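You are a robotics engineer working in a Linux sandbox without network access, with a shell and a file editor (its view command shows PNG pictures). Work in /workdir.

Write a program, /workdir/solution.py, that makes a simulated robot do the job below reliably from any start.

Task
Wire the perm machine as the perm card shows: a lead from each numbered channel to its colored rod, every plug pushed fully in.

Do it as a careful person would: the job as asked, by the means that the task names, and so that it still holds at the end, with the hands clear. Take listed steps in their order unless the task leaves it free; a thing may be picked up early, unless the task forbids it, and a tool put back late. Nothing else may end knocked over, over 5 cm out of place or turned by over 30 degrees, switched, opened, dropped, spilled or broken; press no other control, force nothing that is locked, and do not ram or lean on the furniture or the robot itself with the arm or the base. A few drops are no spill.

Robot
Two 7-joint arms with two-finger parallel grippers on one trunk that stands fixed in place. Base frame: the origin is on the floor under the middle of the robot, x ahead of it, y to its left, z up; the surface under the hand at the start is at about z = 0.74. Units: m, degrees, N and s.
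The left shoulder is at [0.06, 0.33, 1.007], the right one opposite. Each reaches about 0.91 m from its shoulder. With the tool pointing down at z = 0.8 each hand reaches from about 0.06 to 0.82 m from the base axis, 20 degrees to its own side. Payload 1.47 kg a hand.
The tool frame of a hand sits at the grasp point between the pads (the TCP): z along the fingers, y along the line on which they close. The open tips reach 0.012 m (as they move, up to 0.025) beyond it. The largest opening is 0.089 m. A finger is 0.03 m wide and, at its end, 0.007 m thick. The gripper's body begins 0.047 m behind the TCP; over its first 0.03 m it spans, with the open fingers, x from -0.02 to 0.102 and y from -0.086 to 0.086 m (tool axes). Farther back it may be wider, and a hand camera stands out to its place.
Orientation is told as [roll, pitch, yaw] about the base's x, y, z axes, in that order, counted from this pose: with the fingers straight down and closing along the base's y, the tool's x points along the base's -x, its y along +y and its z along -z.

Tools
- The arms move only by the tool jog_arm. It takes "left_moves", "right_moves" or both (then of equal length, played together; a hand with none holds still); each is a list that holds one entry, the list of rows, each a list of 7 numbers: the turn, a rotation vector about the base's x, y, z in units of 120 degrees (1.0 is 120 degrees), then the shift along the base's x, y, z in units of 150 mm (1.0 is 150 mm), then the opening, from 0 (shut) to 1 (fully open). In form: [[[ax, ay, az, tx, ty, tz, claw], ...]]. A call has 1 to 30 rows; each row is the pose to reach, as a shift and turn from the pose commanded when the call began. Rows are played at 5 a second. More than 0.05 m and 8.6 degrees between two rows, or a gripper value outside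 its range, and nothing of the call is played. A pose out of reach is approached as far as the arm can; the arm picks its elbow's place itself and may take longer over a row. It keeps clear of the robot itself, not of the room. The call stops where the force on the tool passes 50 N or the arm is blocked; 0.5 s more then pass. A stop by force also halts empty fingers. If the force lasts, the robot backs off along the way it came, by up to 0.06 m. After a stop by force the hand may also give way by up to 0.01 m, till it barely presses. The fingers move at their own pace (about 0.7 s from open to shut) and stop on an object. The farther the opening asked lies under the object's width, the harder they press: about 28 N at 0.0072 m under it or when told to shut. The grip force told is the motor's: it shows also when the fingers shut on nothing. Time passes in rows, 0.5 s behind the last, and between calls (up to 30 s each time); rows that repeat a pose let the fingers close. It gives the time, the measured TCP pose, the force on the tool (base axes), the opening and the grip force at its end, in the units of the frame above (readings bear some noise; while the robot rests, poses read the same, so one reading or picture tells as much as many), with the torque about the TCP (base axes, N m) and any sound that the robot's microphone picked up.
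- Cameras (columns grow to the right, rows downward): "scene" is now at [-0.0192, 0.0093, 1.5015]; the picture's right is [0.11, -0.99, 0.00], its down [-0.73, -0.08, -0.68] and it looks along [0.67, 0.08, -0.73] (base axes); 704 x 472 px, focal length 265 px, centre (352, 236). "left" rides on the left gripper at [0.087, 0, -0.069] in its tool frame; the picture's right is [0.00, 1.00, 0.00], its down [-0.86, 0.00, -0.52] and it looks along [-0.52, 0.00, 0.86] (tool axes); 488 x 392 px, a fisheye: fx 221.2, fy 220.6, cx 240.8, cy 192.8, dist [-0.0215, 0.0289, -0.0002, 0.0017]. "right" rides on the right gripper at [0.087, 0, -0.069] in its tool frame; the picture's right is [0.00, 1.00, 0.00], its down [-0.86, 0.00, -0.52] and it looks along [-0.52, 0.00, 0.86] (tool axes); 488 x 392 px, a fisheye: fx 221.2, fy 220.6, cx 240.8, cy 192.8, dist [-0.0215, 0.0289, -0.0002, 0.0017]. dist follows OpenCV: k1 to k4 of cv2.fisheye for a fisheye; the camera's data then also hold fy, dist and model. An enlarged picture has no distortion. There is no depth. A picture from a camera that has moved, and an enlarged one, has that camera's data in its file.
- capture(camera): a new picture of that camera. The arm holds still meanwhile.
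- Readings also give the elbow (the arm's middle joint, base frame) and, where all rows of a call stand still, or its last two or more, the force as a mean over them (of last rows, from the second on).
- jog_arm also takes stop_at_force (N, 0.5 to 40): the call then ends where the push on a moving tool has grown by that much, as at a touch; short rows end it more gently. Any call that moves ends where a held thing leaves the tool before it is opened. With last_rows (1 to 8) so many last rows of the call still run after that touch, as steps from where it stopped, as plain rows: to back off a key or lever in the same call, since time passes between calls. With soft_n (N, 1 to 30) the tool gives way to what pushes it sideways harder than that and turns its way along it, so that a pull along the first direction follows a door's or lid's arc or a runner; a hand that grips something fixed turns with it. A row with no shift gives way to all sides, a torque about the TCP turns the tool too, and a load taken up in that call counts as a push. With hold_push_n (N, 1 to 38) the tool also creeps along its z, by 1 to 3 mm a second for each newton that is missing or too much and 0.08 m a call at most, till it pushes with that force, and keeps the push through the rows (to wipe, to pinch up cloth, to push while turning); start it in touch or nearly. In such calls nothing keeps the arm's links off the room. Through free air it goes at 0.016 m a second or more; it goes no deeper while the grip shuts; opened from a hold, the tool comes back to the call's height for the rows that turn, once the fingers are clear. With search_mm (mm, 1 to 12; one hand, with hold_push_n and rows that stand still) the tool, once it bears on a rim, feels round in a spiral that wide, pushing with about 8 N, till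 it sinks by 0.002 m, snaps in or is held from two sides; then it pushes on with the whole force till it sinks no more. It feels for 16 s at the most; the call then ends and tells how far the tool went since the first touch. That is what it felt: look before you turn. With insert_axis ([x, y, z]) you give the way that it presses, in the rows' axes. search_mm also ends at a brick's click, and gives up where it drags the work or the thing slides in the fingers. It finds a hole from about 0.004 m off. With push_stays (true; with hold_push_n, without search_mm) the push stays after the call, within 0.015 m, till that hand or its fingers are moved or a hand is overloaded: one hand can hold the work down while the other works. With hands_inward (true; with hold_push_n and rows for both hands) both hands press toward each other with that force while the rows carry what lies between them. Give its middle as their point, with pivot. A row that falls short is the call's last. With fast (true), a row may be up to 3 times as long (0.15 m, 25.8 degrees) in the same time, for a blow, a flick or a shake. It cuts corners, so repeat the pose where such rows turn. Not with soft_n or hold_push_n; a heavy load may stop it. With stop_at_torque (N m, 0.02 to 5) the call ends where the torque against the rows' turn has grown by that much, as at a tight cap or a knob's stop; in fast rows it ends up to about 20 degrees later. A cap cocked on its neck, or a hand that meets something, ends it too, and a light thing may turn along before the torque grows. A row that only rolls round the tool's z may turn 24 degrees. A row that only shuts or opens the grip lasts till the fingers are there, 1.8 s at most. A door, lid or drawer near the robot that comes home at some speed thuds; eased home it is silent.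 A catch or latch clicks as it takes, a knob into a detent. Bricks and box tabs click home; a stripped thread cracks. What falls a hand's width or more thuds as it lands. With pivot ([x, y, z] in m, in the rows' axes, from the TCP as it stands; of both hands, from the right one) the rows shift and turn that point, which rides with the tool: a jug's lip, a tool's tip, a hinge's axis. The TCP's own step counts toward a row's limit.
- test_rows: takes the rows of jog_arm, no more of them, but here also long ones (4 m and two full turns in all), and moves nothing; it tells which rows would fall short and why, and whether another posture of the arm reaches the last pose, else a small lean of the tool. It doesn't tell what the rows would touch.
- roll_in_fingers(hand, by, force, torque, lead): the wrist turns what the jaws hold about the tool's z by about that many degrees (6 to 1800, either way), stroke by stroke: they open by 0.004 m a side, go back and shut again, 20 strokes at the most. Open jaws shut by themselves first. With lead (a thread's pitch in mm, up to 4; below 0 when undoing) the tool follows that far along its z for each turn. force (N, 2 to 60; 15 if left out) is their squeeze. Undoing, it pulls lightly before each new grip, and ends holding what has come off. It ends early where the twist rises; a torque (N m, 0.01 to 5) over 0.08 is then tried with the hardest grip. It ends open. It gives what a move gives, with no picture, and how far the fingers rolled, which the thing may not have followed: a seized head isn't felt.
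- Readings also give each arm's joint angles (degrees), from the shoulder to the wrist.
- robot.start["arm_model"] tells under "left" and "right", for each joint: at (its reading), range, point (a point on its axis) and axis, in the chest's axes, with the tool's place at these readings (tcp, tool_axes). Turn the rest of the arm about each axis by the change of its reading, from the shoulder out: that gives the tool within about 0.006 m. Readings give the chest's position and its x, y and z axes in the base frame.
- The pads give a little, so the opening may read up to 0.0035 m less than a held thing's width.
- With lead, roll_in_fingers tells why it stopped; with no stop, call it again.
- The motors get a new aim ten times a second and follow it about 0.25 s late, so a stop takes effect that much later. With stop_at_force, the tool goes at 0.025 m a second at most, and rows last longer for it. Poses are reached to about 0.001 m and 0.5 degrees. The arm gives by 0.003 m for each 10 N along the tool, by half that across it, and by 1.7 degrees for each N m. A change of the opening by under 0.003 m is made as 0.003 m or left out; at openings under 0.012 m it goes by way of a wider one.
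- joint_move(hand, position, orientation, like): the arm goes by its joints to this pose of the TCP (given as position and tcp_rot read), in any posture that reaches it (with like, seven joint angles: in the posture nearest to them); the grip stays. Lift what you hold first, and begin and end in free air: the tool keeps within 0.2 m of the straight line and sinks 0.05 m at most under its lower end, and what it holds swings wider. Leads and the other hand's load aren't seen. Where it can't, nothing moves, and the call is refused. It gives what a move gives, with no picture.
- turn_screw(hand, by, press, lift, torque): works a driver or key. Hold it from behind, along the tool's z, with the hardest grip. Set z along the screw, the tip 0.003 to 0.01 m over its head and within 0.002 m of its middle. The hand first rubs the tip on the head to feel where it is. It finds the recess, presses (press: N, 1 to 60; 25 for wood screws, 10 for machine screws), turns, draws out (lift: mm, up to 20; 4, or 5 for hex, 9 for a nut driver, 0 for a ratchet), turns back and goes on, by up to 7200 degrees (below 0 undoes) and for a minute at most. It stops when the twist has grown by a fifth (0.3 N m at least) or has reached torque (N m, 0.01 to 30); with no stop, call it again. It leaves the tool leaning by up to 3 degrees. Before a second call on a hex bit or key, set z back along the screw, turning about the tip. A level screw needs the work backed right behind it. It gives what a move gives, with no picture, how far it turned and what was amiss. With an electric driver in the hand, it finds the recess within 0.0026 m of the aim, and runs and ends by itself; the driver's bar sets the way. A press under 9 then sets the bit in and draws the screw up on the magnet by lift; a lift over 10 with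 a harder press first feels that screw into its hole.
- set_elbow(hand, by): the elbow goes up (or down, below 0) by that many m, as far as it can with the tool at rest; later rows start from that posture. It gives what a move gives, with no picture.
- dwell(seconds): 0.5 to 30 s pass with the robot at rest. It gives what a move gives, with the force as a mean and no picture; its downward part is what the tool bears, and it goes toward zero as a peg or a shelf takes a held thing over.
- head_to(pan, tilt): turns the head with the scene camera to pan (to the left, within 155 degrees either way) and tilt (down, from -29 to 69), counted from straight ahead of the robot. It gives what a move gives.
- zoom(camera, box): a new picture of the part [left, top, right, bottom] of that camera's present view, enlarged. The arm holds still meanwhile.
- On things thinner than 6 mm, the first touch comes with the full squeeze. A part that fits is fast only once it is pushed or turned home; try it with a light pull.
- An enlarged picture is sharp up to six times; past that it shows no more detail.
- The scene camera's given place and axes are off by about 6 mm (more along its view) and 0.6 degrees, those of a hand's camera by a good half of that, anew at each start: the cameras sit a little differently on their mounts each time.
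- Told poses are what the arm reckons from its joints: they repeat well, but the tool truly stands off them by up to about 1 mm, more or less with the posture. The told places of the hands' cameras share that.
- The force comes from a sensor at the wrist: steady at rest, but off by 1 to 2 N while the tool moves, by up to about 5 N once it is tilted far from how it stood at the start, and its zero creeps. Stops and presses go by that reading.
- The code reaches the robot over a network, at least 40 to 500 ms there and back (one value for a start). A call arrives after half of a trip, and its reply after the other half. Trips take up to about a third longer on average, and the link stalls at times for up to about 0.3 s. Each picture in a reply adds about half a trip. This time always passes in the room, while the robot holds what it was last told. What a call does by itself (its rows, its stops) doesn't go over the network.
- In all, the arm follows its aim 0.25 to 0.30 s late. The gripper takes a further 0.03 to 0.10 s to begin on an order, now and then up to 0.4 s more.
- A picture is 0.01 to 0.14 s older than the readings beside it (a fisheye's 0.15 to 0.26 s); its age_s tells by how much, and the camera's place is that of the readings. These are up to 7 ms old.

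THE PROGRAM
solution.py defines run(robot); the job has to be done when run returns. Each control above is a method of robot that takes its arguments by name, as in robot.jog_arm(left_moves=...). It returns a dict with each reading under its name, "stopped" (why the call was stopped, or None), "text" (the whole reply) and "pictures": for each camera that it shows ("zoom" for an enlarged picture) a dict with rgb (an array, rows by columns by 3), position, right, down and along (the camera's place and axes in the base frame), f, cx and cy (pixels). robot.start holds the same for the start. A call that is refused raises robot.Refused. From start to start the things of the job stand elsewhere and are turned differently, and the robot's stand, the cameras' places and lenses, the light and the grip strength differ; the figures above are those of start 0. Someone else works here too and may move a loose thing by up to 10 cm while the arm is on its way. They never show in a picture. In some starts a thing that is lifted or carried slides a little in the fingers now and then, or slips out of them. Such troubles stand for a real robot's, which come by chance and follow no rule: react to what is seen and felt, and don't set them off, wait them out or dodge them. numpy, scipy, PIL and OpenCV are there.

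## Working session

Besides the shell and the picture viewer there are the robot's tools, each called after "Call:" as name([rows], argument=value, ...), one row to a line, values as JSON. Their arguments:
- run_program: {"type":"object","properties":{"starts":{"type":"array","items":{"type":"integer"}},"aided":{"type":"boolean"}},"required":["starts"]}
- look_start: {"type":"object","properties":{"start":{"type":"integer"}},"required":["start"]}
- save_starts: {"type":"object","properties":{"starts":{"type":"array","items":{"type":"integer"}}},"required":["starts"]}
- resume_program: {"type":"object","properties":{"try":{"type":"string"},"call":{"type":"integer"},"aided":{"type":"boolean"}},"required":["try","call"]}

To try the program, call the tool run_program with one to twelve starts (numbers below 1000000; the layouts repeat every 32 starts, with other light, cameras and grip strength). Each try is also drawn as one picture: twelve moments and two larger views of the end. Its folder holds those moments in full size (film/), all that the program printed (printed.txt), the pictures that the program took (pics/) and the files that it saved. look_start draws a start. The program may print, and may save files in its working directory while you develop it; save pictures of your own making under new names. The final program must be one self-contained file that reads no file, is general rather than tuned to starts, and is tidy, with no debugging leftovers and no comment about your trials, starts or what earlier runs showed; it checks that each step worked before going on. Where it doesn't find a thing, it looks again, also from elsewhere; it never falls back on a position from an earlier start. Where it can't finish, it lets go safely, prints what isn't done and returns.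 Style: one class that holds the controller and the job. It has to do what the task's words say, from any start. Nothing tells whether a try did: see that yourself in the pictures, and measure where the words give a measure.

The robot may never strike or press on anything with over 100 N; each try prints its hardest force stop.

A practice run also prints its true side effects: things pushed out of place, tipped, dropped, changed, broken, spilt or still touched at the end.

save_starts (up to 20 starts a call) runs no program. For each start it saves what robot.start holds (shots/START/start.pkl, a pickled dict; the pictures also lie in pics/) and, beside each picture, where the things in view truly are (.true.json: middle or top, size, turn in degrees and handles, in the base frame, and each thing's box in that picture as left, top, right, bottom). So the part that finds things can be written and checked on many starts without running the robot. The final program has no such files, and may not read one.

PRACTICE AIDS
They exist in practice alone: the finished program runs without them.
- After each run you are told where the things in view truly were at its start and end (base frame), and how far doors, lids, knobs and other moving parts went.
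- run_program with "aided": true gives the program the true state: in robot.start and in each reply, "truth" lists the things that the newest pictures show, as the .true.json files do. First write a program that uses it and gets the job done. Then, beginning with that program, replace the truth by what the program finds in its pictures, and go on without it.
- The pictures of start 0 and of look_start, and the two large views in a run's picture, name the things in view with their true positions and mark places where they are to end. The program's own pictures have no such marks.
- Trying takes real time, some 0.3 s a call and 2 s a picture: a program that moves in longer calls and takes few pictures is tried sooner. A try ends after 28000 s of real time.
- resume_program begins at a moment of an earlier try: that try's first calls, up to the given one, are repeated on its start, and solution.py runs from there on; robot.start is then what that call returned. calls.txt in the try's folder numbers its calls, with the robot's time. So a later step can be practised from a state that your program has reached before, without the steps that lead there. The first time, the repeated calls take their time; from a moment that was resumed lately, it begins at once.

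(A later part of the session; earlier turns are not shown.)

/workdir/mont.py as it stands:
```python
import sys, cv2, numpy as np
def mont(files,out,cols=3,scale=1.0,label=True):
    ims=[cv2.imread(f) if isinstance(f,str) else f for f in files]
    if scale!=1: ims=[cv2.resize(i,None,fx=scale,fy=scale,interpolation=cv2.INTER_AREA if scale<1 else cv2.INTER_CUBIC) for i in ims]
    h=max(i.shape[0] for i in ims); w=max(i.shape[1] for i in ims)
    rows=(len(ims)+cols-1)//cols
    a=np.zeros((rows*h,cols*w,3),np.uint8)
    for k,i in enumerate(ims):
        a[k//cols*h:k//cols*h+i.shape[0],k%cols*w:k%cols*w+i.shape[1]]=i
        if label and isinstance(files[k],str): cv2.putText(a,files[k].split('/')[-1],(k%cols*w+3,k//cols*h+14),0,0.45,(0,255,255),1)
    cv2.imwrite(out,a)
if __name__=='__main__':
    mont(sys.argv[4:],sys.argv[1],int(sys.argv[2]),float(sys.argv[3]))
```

```bash
cd /workdir && for s in 22 23 24 25 26 27 28 29 30 31; do echo "=== $s"; cat runs/050_start$s/printed.txt | cut -c1-200; done
```

```text
=== 22
Setback: a plug lay awkwardly and had to be laid down afresh
Setback: a plug lay awkwardly and had to be laid down afresh
Setback: a plug lay awkwardly and had to be laid down afresh
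All leads are wired as the card shows.
=== 23
All leads are wired as the card shows.
=== 24
All leads are wired as the card shows.
=== 25
All leads are wired as the card shows.
=== 26
All leads are wired as the card shows.
=== 27
All leads are wired as the card shows.
=== 28
All leads are wired as the card shows.
=== 29
Setback: a plug was not where the head had seen it
Setback: the left hand did not get where it was sent
Setback: a plug lay awkwardly and had to be laid down afresh
Setback: the fingers did not close on a plug
All leads are wired as the card shows.
=== 30
All leads are wired as the card shows.
=== 31
Setback: a plug lay awkwardly and had to be laid down afresh
All leads are wired as the card shows.
```

```bash
cd /workdir && for s in 22 23 24 25 26 27 28 29 30 31; do cmp solution.py runs/050_start$s/solution.py && echo same $s; done; python - <<'E'
import cv2,glob
for s in (22,):
    print(cv2.imread(f'runs/050_start{s}/film.png').shape, cv2.imread(glob.glob(f'runs/050_start{s}/film/11_*')[0]).shape)
E
ls runs/050_start22/pics | grep png | tail -30
```

```text
same 22
same 23
same 24
same 25
same 26
same 27
same 28
same 29
same 30
same 31
(1000, 1280, 3) (400, 640, 3)
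775_scene.png
776_zoom.png
777_zoom.png
778_zoom.png
779_zoom.png
780_zoom.png
781_zoom.png
784_zoom.png
790_zoom.png
793_zoom.png
799_zoom.png
811_zoom.png
814_zoom.png
831_zoom.png
834_zoom.png
850_zoom.png
853_zoom.png
856_zoom.png
859_zoom.png
862_zoom.png
865_zoom.png
868_zoom.png
871_zoom.png
876_zoom.png
879_zoom.png
883_zoom.png
886_zoom.png
889_zoom.png
892_zoom.png
895_zoom.png
```

View /workdir/runs/050_start22/film.png

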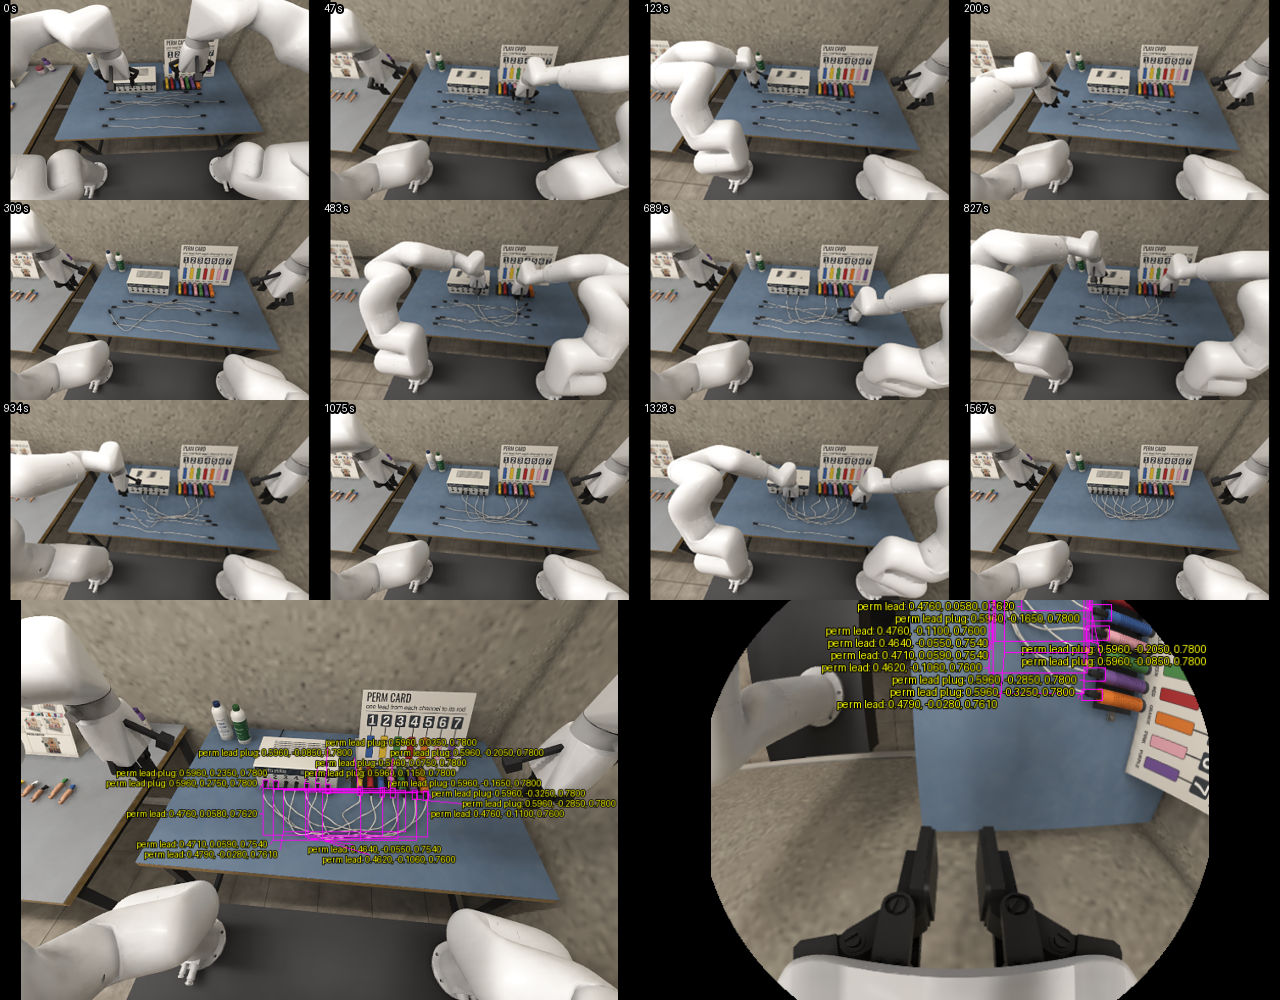

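```bash
cd /workdir && python - <<'E'
import cv2,glob,numpy as np
from mont import mont
ims=[]
for s in range(22,32):
    im=cv2.imread(sorted(glob.glob(f'runs/050_start{s}/film/11_*'))[0])
    c=im[60:290,170:490]
    c=cv2.resize(c,None,fx=2,fy=2,interpolation=cv2.INTER_CUBIC)
    cv2.putText(c,str(s),(5,25),0,0.9,(0,255,255),2)
    ims.append(c)
mont(ims[:6],'end_a.png',3)
mont(ims[6:],'end_b.png',2)
E
tail -40 runs/050_start22/calls.txt | cut -c1-160; grep -n "def inspect\|def check\|def final\|def verify\|def run\|def work" solution.py
```

```text
804 1514.8 s jog_arm
805 1516.1 s dwell
806 1516.4 s zoom
807 1517.8 s jog_arm
808 1519.1 s dwell
809 1519.4 s zoom
810 1520.8 s jog_arm
811 1522.1 s dwell
812 1522.4 s zoom
813 1523.8 s jog_arm
814 1525.1 s dwell
815 1525.4 s zoom
816 1526.9 s jog_arm
817 1528.2 s dwell
818 1528.5 s zoom
819 1533.8 s jog_arm
820 1536.7 s joint_move
821 1539.1 s jog_arm
822 1540.4 s dwell
823 1540.7 s zoom
824 1542.2 s jog_arm
825 1543.5 s dwell
826 1543.8 s zoom
827 1545.2 s jog_arm
828 1546.5 s dwell
829 1546.7 s zoom
830 1548.1 s jog_arm
831 1549.4 s dwell
832 1549.7 s zoom
833 1551.3 s jog_arm
834 1552.6 s dwell
835 1552.9 s zoom
836 1554.3 s jog_arm
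837 1555.6 s dwell
838 1555.9 s zoom
839 1557.3 s jog_arm
840 1558.6 s dwell
841 1558.9 s zoom
842 1564.3 s jog_arm
843 1566.4 s joint_move
1271:    def check_grip(self, hand):
1468:    def inspect(self):
1487:    def run(self):
1520:def run(robot):
```

View /workdir/end_a.png

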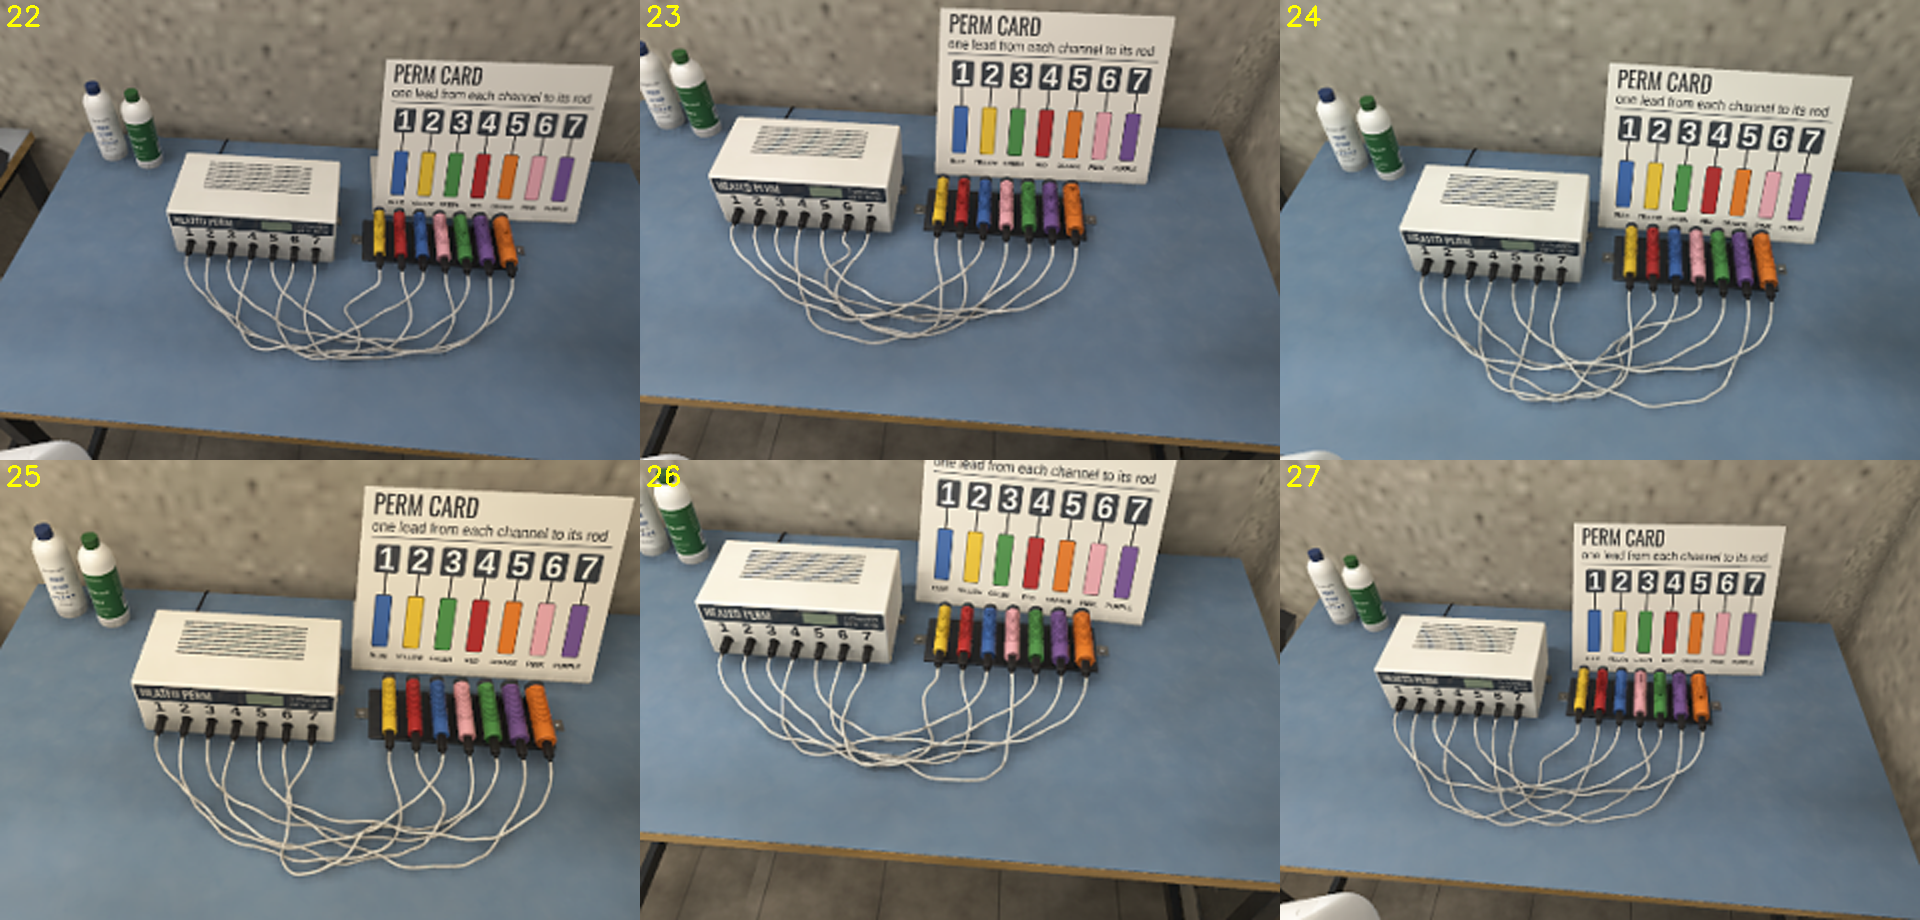

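View /workdir/end_b.png

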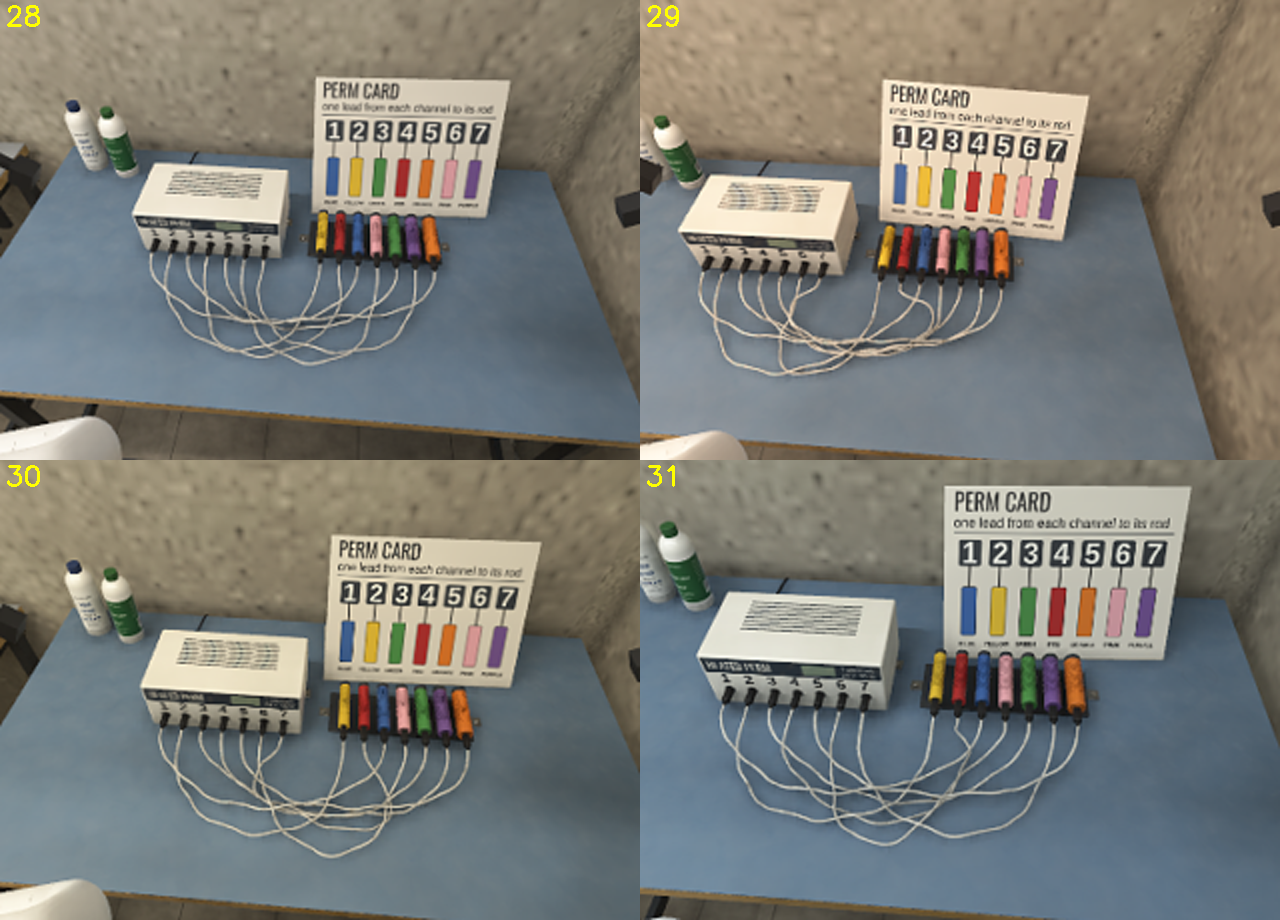

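```bash
cd /workdir && sed -n 1468,1521p solution.py && python - <<'E'
import cv2,glob,numpy as np,os
from mont import mont
for name,rng in (('a',range(22,27)),('b',range(27,32))):
    ims=[]
    for s in rng:
        fs=sorted(glob.glob(f'runs/050_start{s}/pics/*_zoom.png'),key=lambda f:int(os.path.basename(f).split('_')[0]))[-14:]
        print(s,[os.path.basename(f).split('_')[0] for f in fs])
        for f in fs:
            im=cv2.imread(f); h,w=im.shape[:2]
            c=cv2.resize(im,(140,int(140*h/w)),interpolation=cv2.INTER_AREA)
            ims.append(c)
    mont(ims,f'insp_{name}.png',14)
E
```

```text
    def inspect(self):
        """Look at every seated plug once more, since later work may have pulled at it."""
        for hand in HANDS:
            for k in sorted(self.seated[hand], reverse=hand == "right"):
                self.confirm(hand, k)
            self.park([hand])

    def free_hands(self):
        """Lay down what the hands hold and raise them."""
        for hand in HANDS:
            with suppress(self.Setback, self.robot.Refused):
                if self.held[hand]:
                    self.lay_down(hand)
            with suppress(self.Setback, self.robot.Refused):
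                if self.held[hand]:
                    self.set_down(hand)
                elif self.aim[hand][0][2] < TABLE + 0.1:
                    self.let_go(hand)

    def run(self):
        """Work till all is wired and checked, or till many rounds in a row have gained nothing."""
        fewest, checked = self.loose(), False
        while not checked and self.idle < 24:
            try:
                if not self.rod_of:
                    self.learn_equipment()
                if self.open_leads():
                    self.advance()
                if not self.open_leads():
                    self.inspect()
                    checked = True
            except (self.Setback, self.robot.Refused) as setback:
                print("Setback:", setback)
                self.free_hands()
            fewest, self.idle = min(fewest, self.loose()), 0 if self.loose() < fewest else self.idle + 1
        with suppress(self.Setback, self.robot.Refused):
            self.park()
        self.report(checked)

    def report(self, checked):
        if not self.rod_of:
            print("Not done: the machine, the rods and the card could not be made out.")
        for jacks in self.open_leads():
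            print(f"Not done: channel {jacks['left'] + 1} is not wired to rod {jacks['right'] + 1} from the left.")
        for hand, k in sorted(self.proud):
            print(f"Not done: the plug in {'channel' if hand == 'left' else 'rod'} {k + 1} is not fully in.")
        if checked and not self.proud:
            print("All leads are wired as the card shows.")
        elif self.rod_of and not self.open_leads() and not checked:
            print("Not done: the last look at the plugs.")


def run(robot):
    PermWiring(robot).run()
22 ['853', '856', '859', '862', '865', '868', '871', '876', '879', '883', '886', '889', '892', '895']
23 ['660', '663', '666', '669', '672', '675', '678', '683', '686', '689', '692', '695', '698', '701']
24 ['660', '663', '666', '669', '672', '675', '678', '683', '686', '689', '692', '695', '699', '702']
25 ['662', '665', '668', '671', '674', '677', '680', '685', '688', '691', '694', '698', '701', '704']
26 ['771', '774', '777', '788', '791', '794', '805', '810', '814', '817', '820', '823', '826', '829']
27 ['840', '843', '846', '849', '852', '855', '858', '863', '866', '870', '873', '876', '879', '882']
28 ['741', '752', '755', '767', '770', '773', '776', '781', '784', '787', '790', '793', '796', '799']
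29 ['964', '967', '970', '973', '976', '979', '982', '987', '990', '993', '996', '999', '1002', '1005']
30 ['725', '728', '731', '734', '738', '741', '744', '749', '752', '755', '758', '761', '764', '767']
31 ['694', '697', '700', '703', '707', '710', '713', '718', '721', '724', '727', '730', '733', '736']
```

View /workdir/insp_a.png

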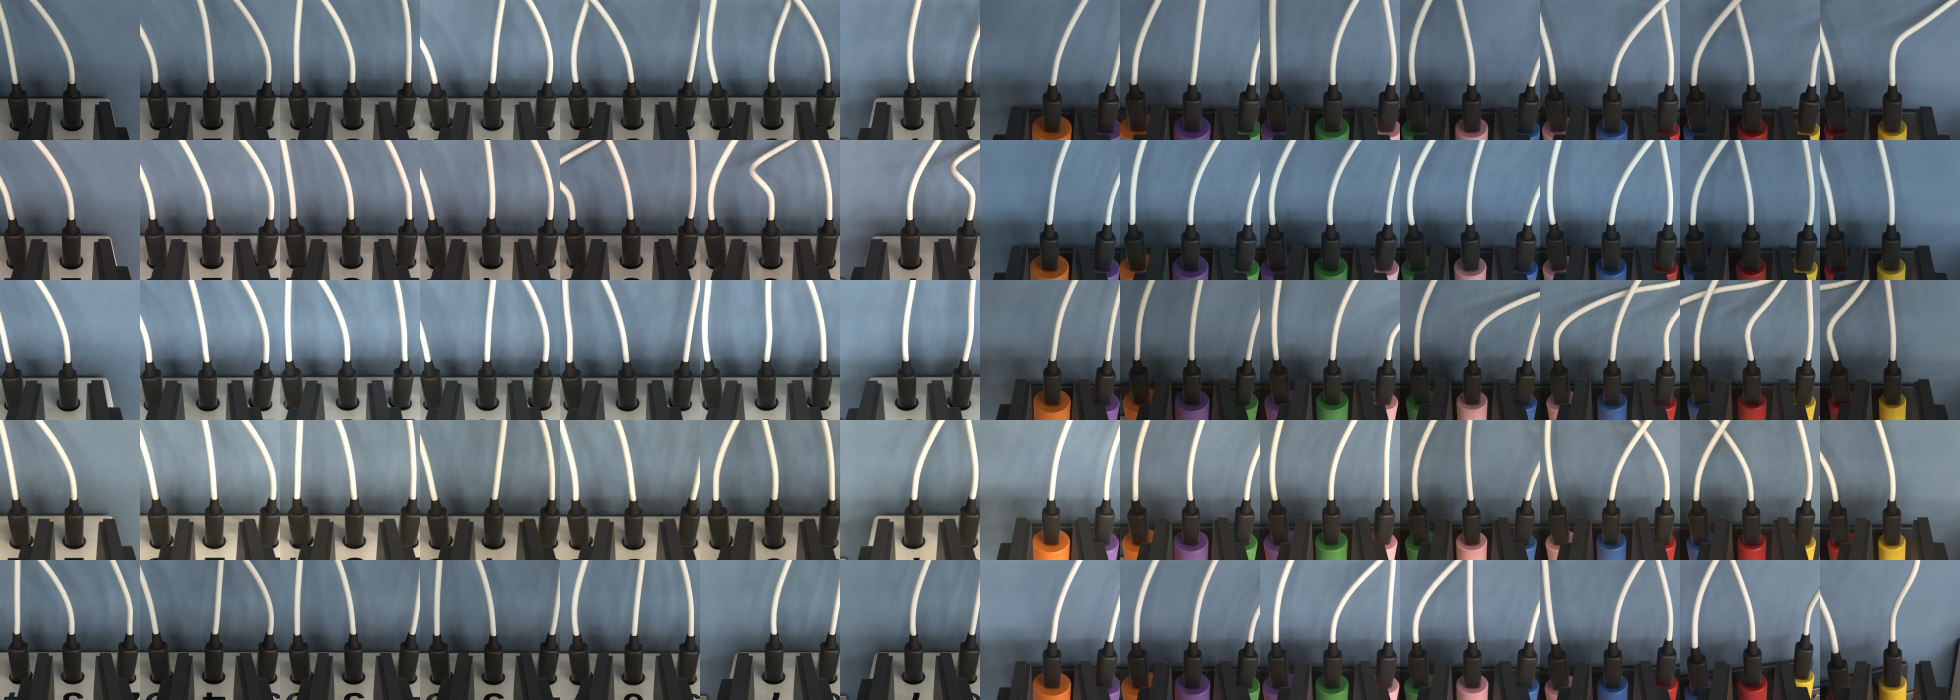

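View /workdir/insp_b.png

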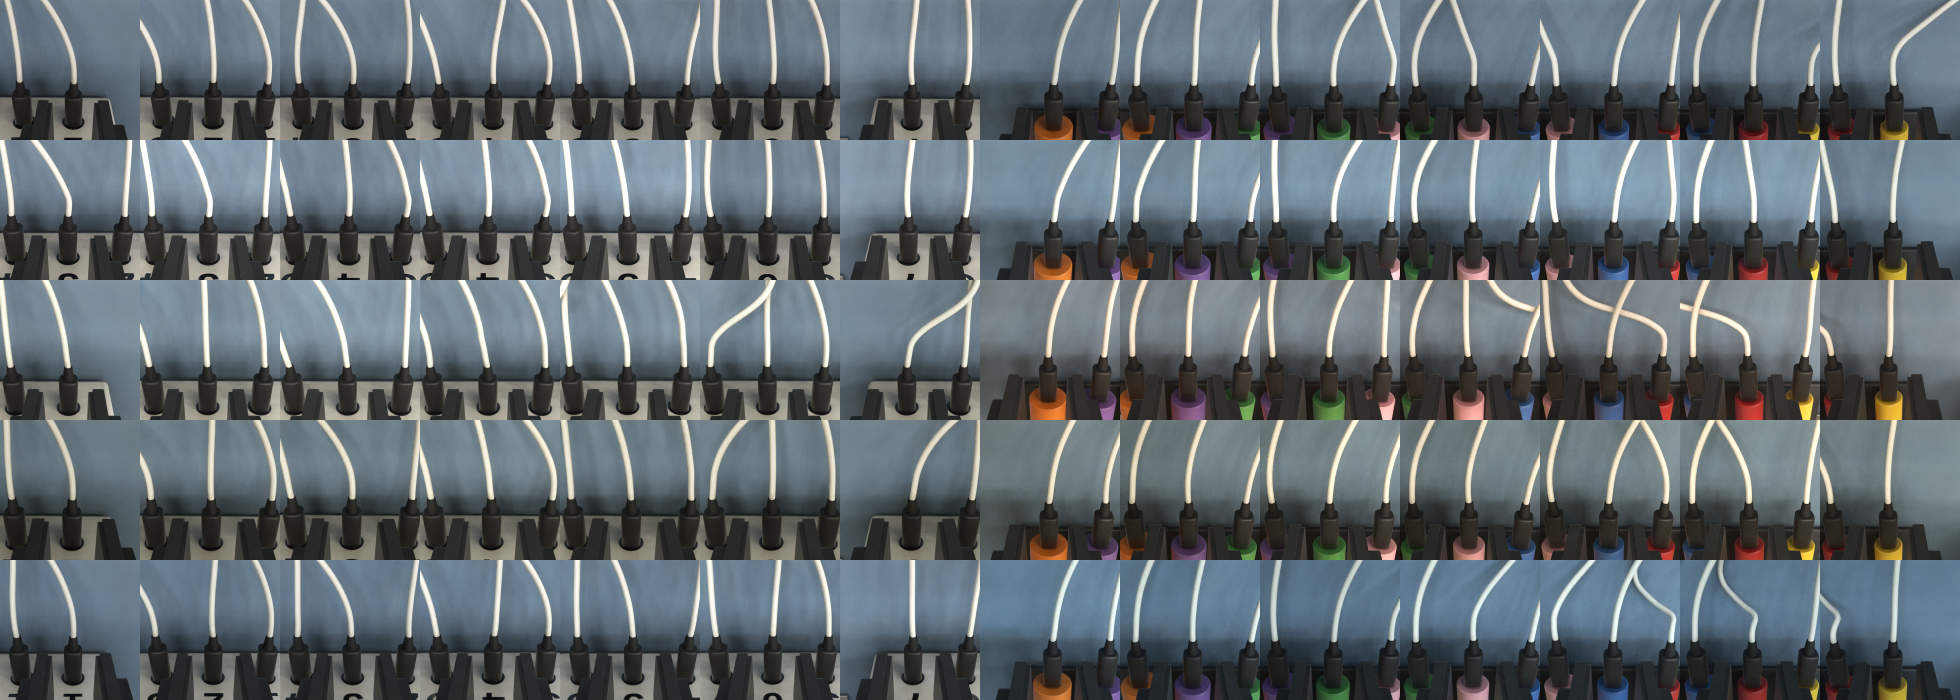

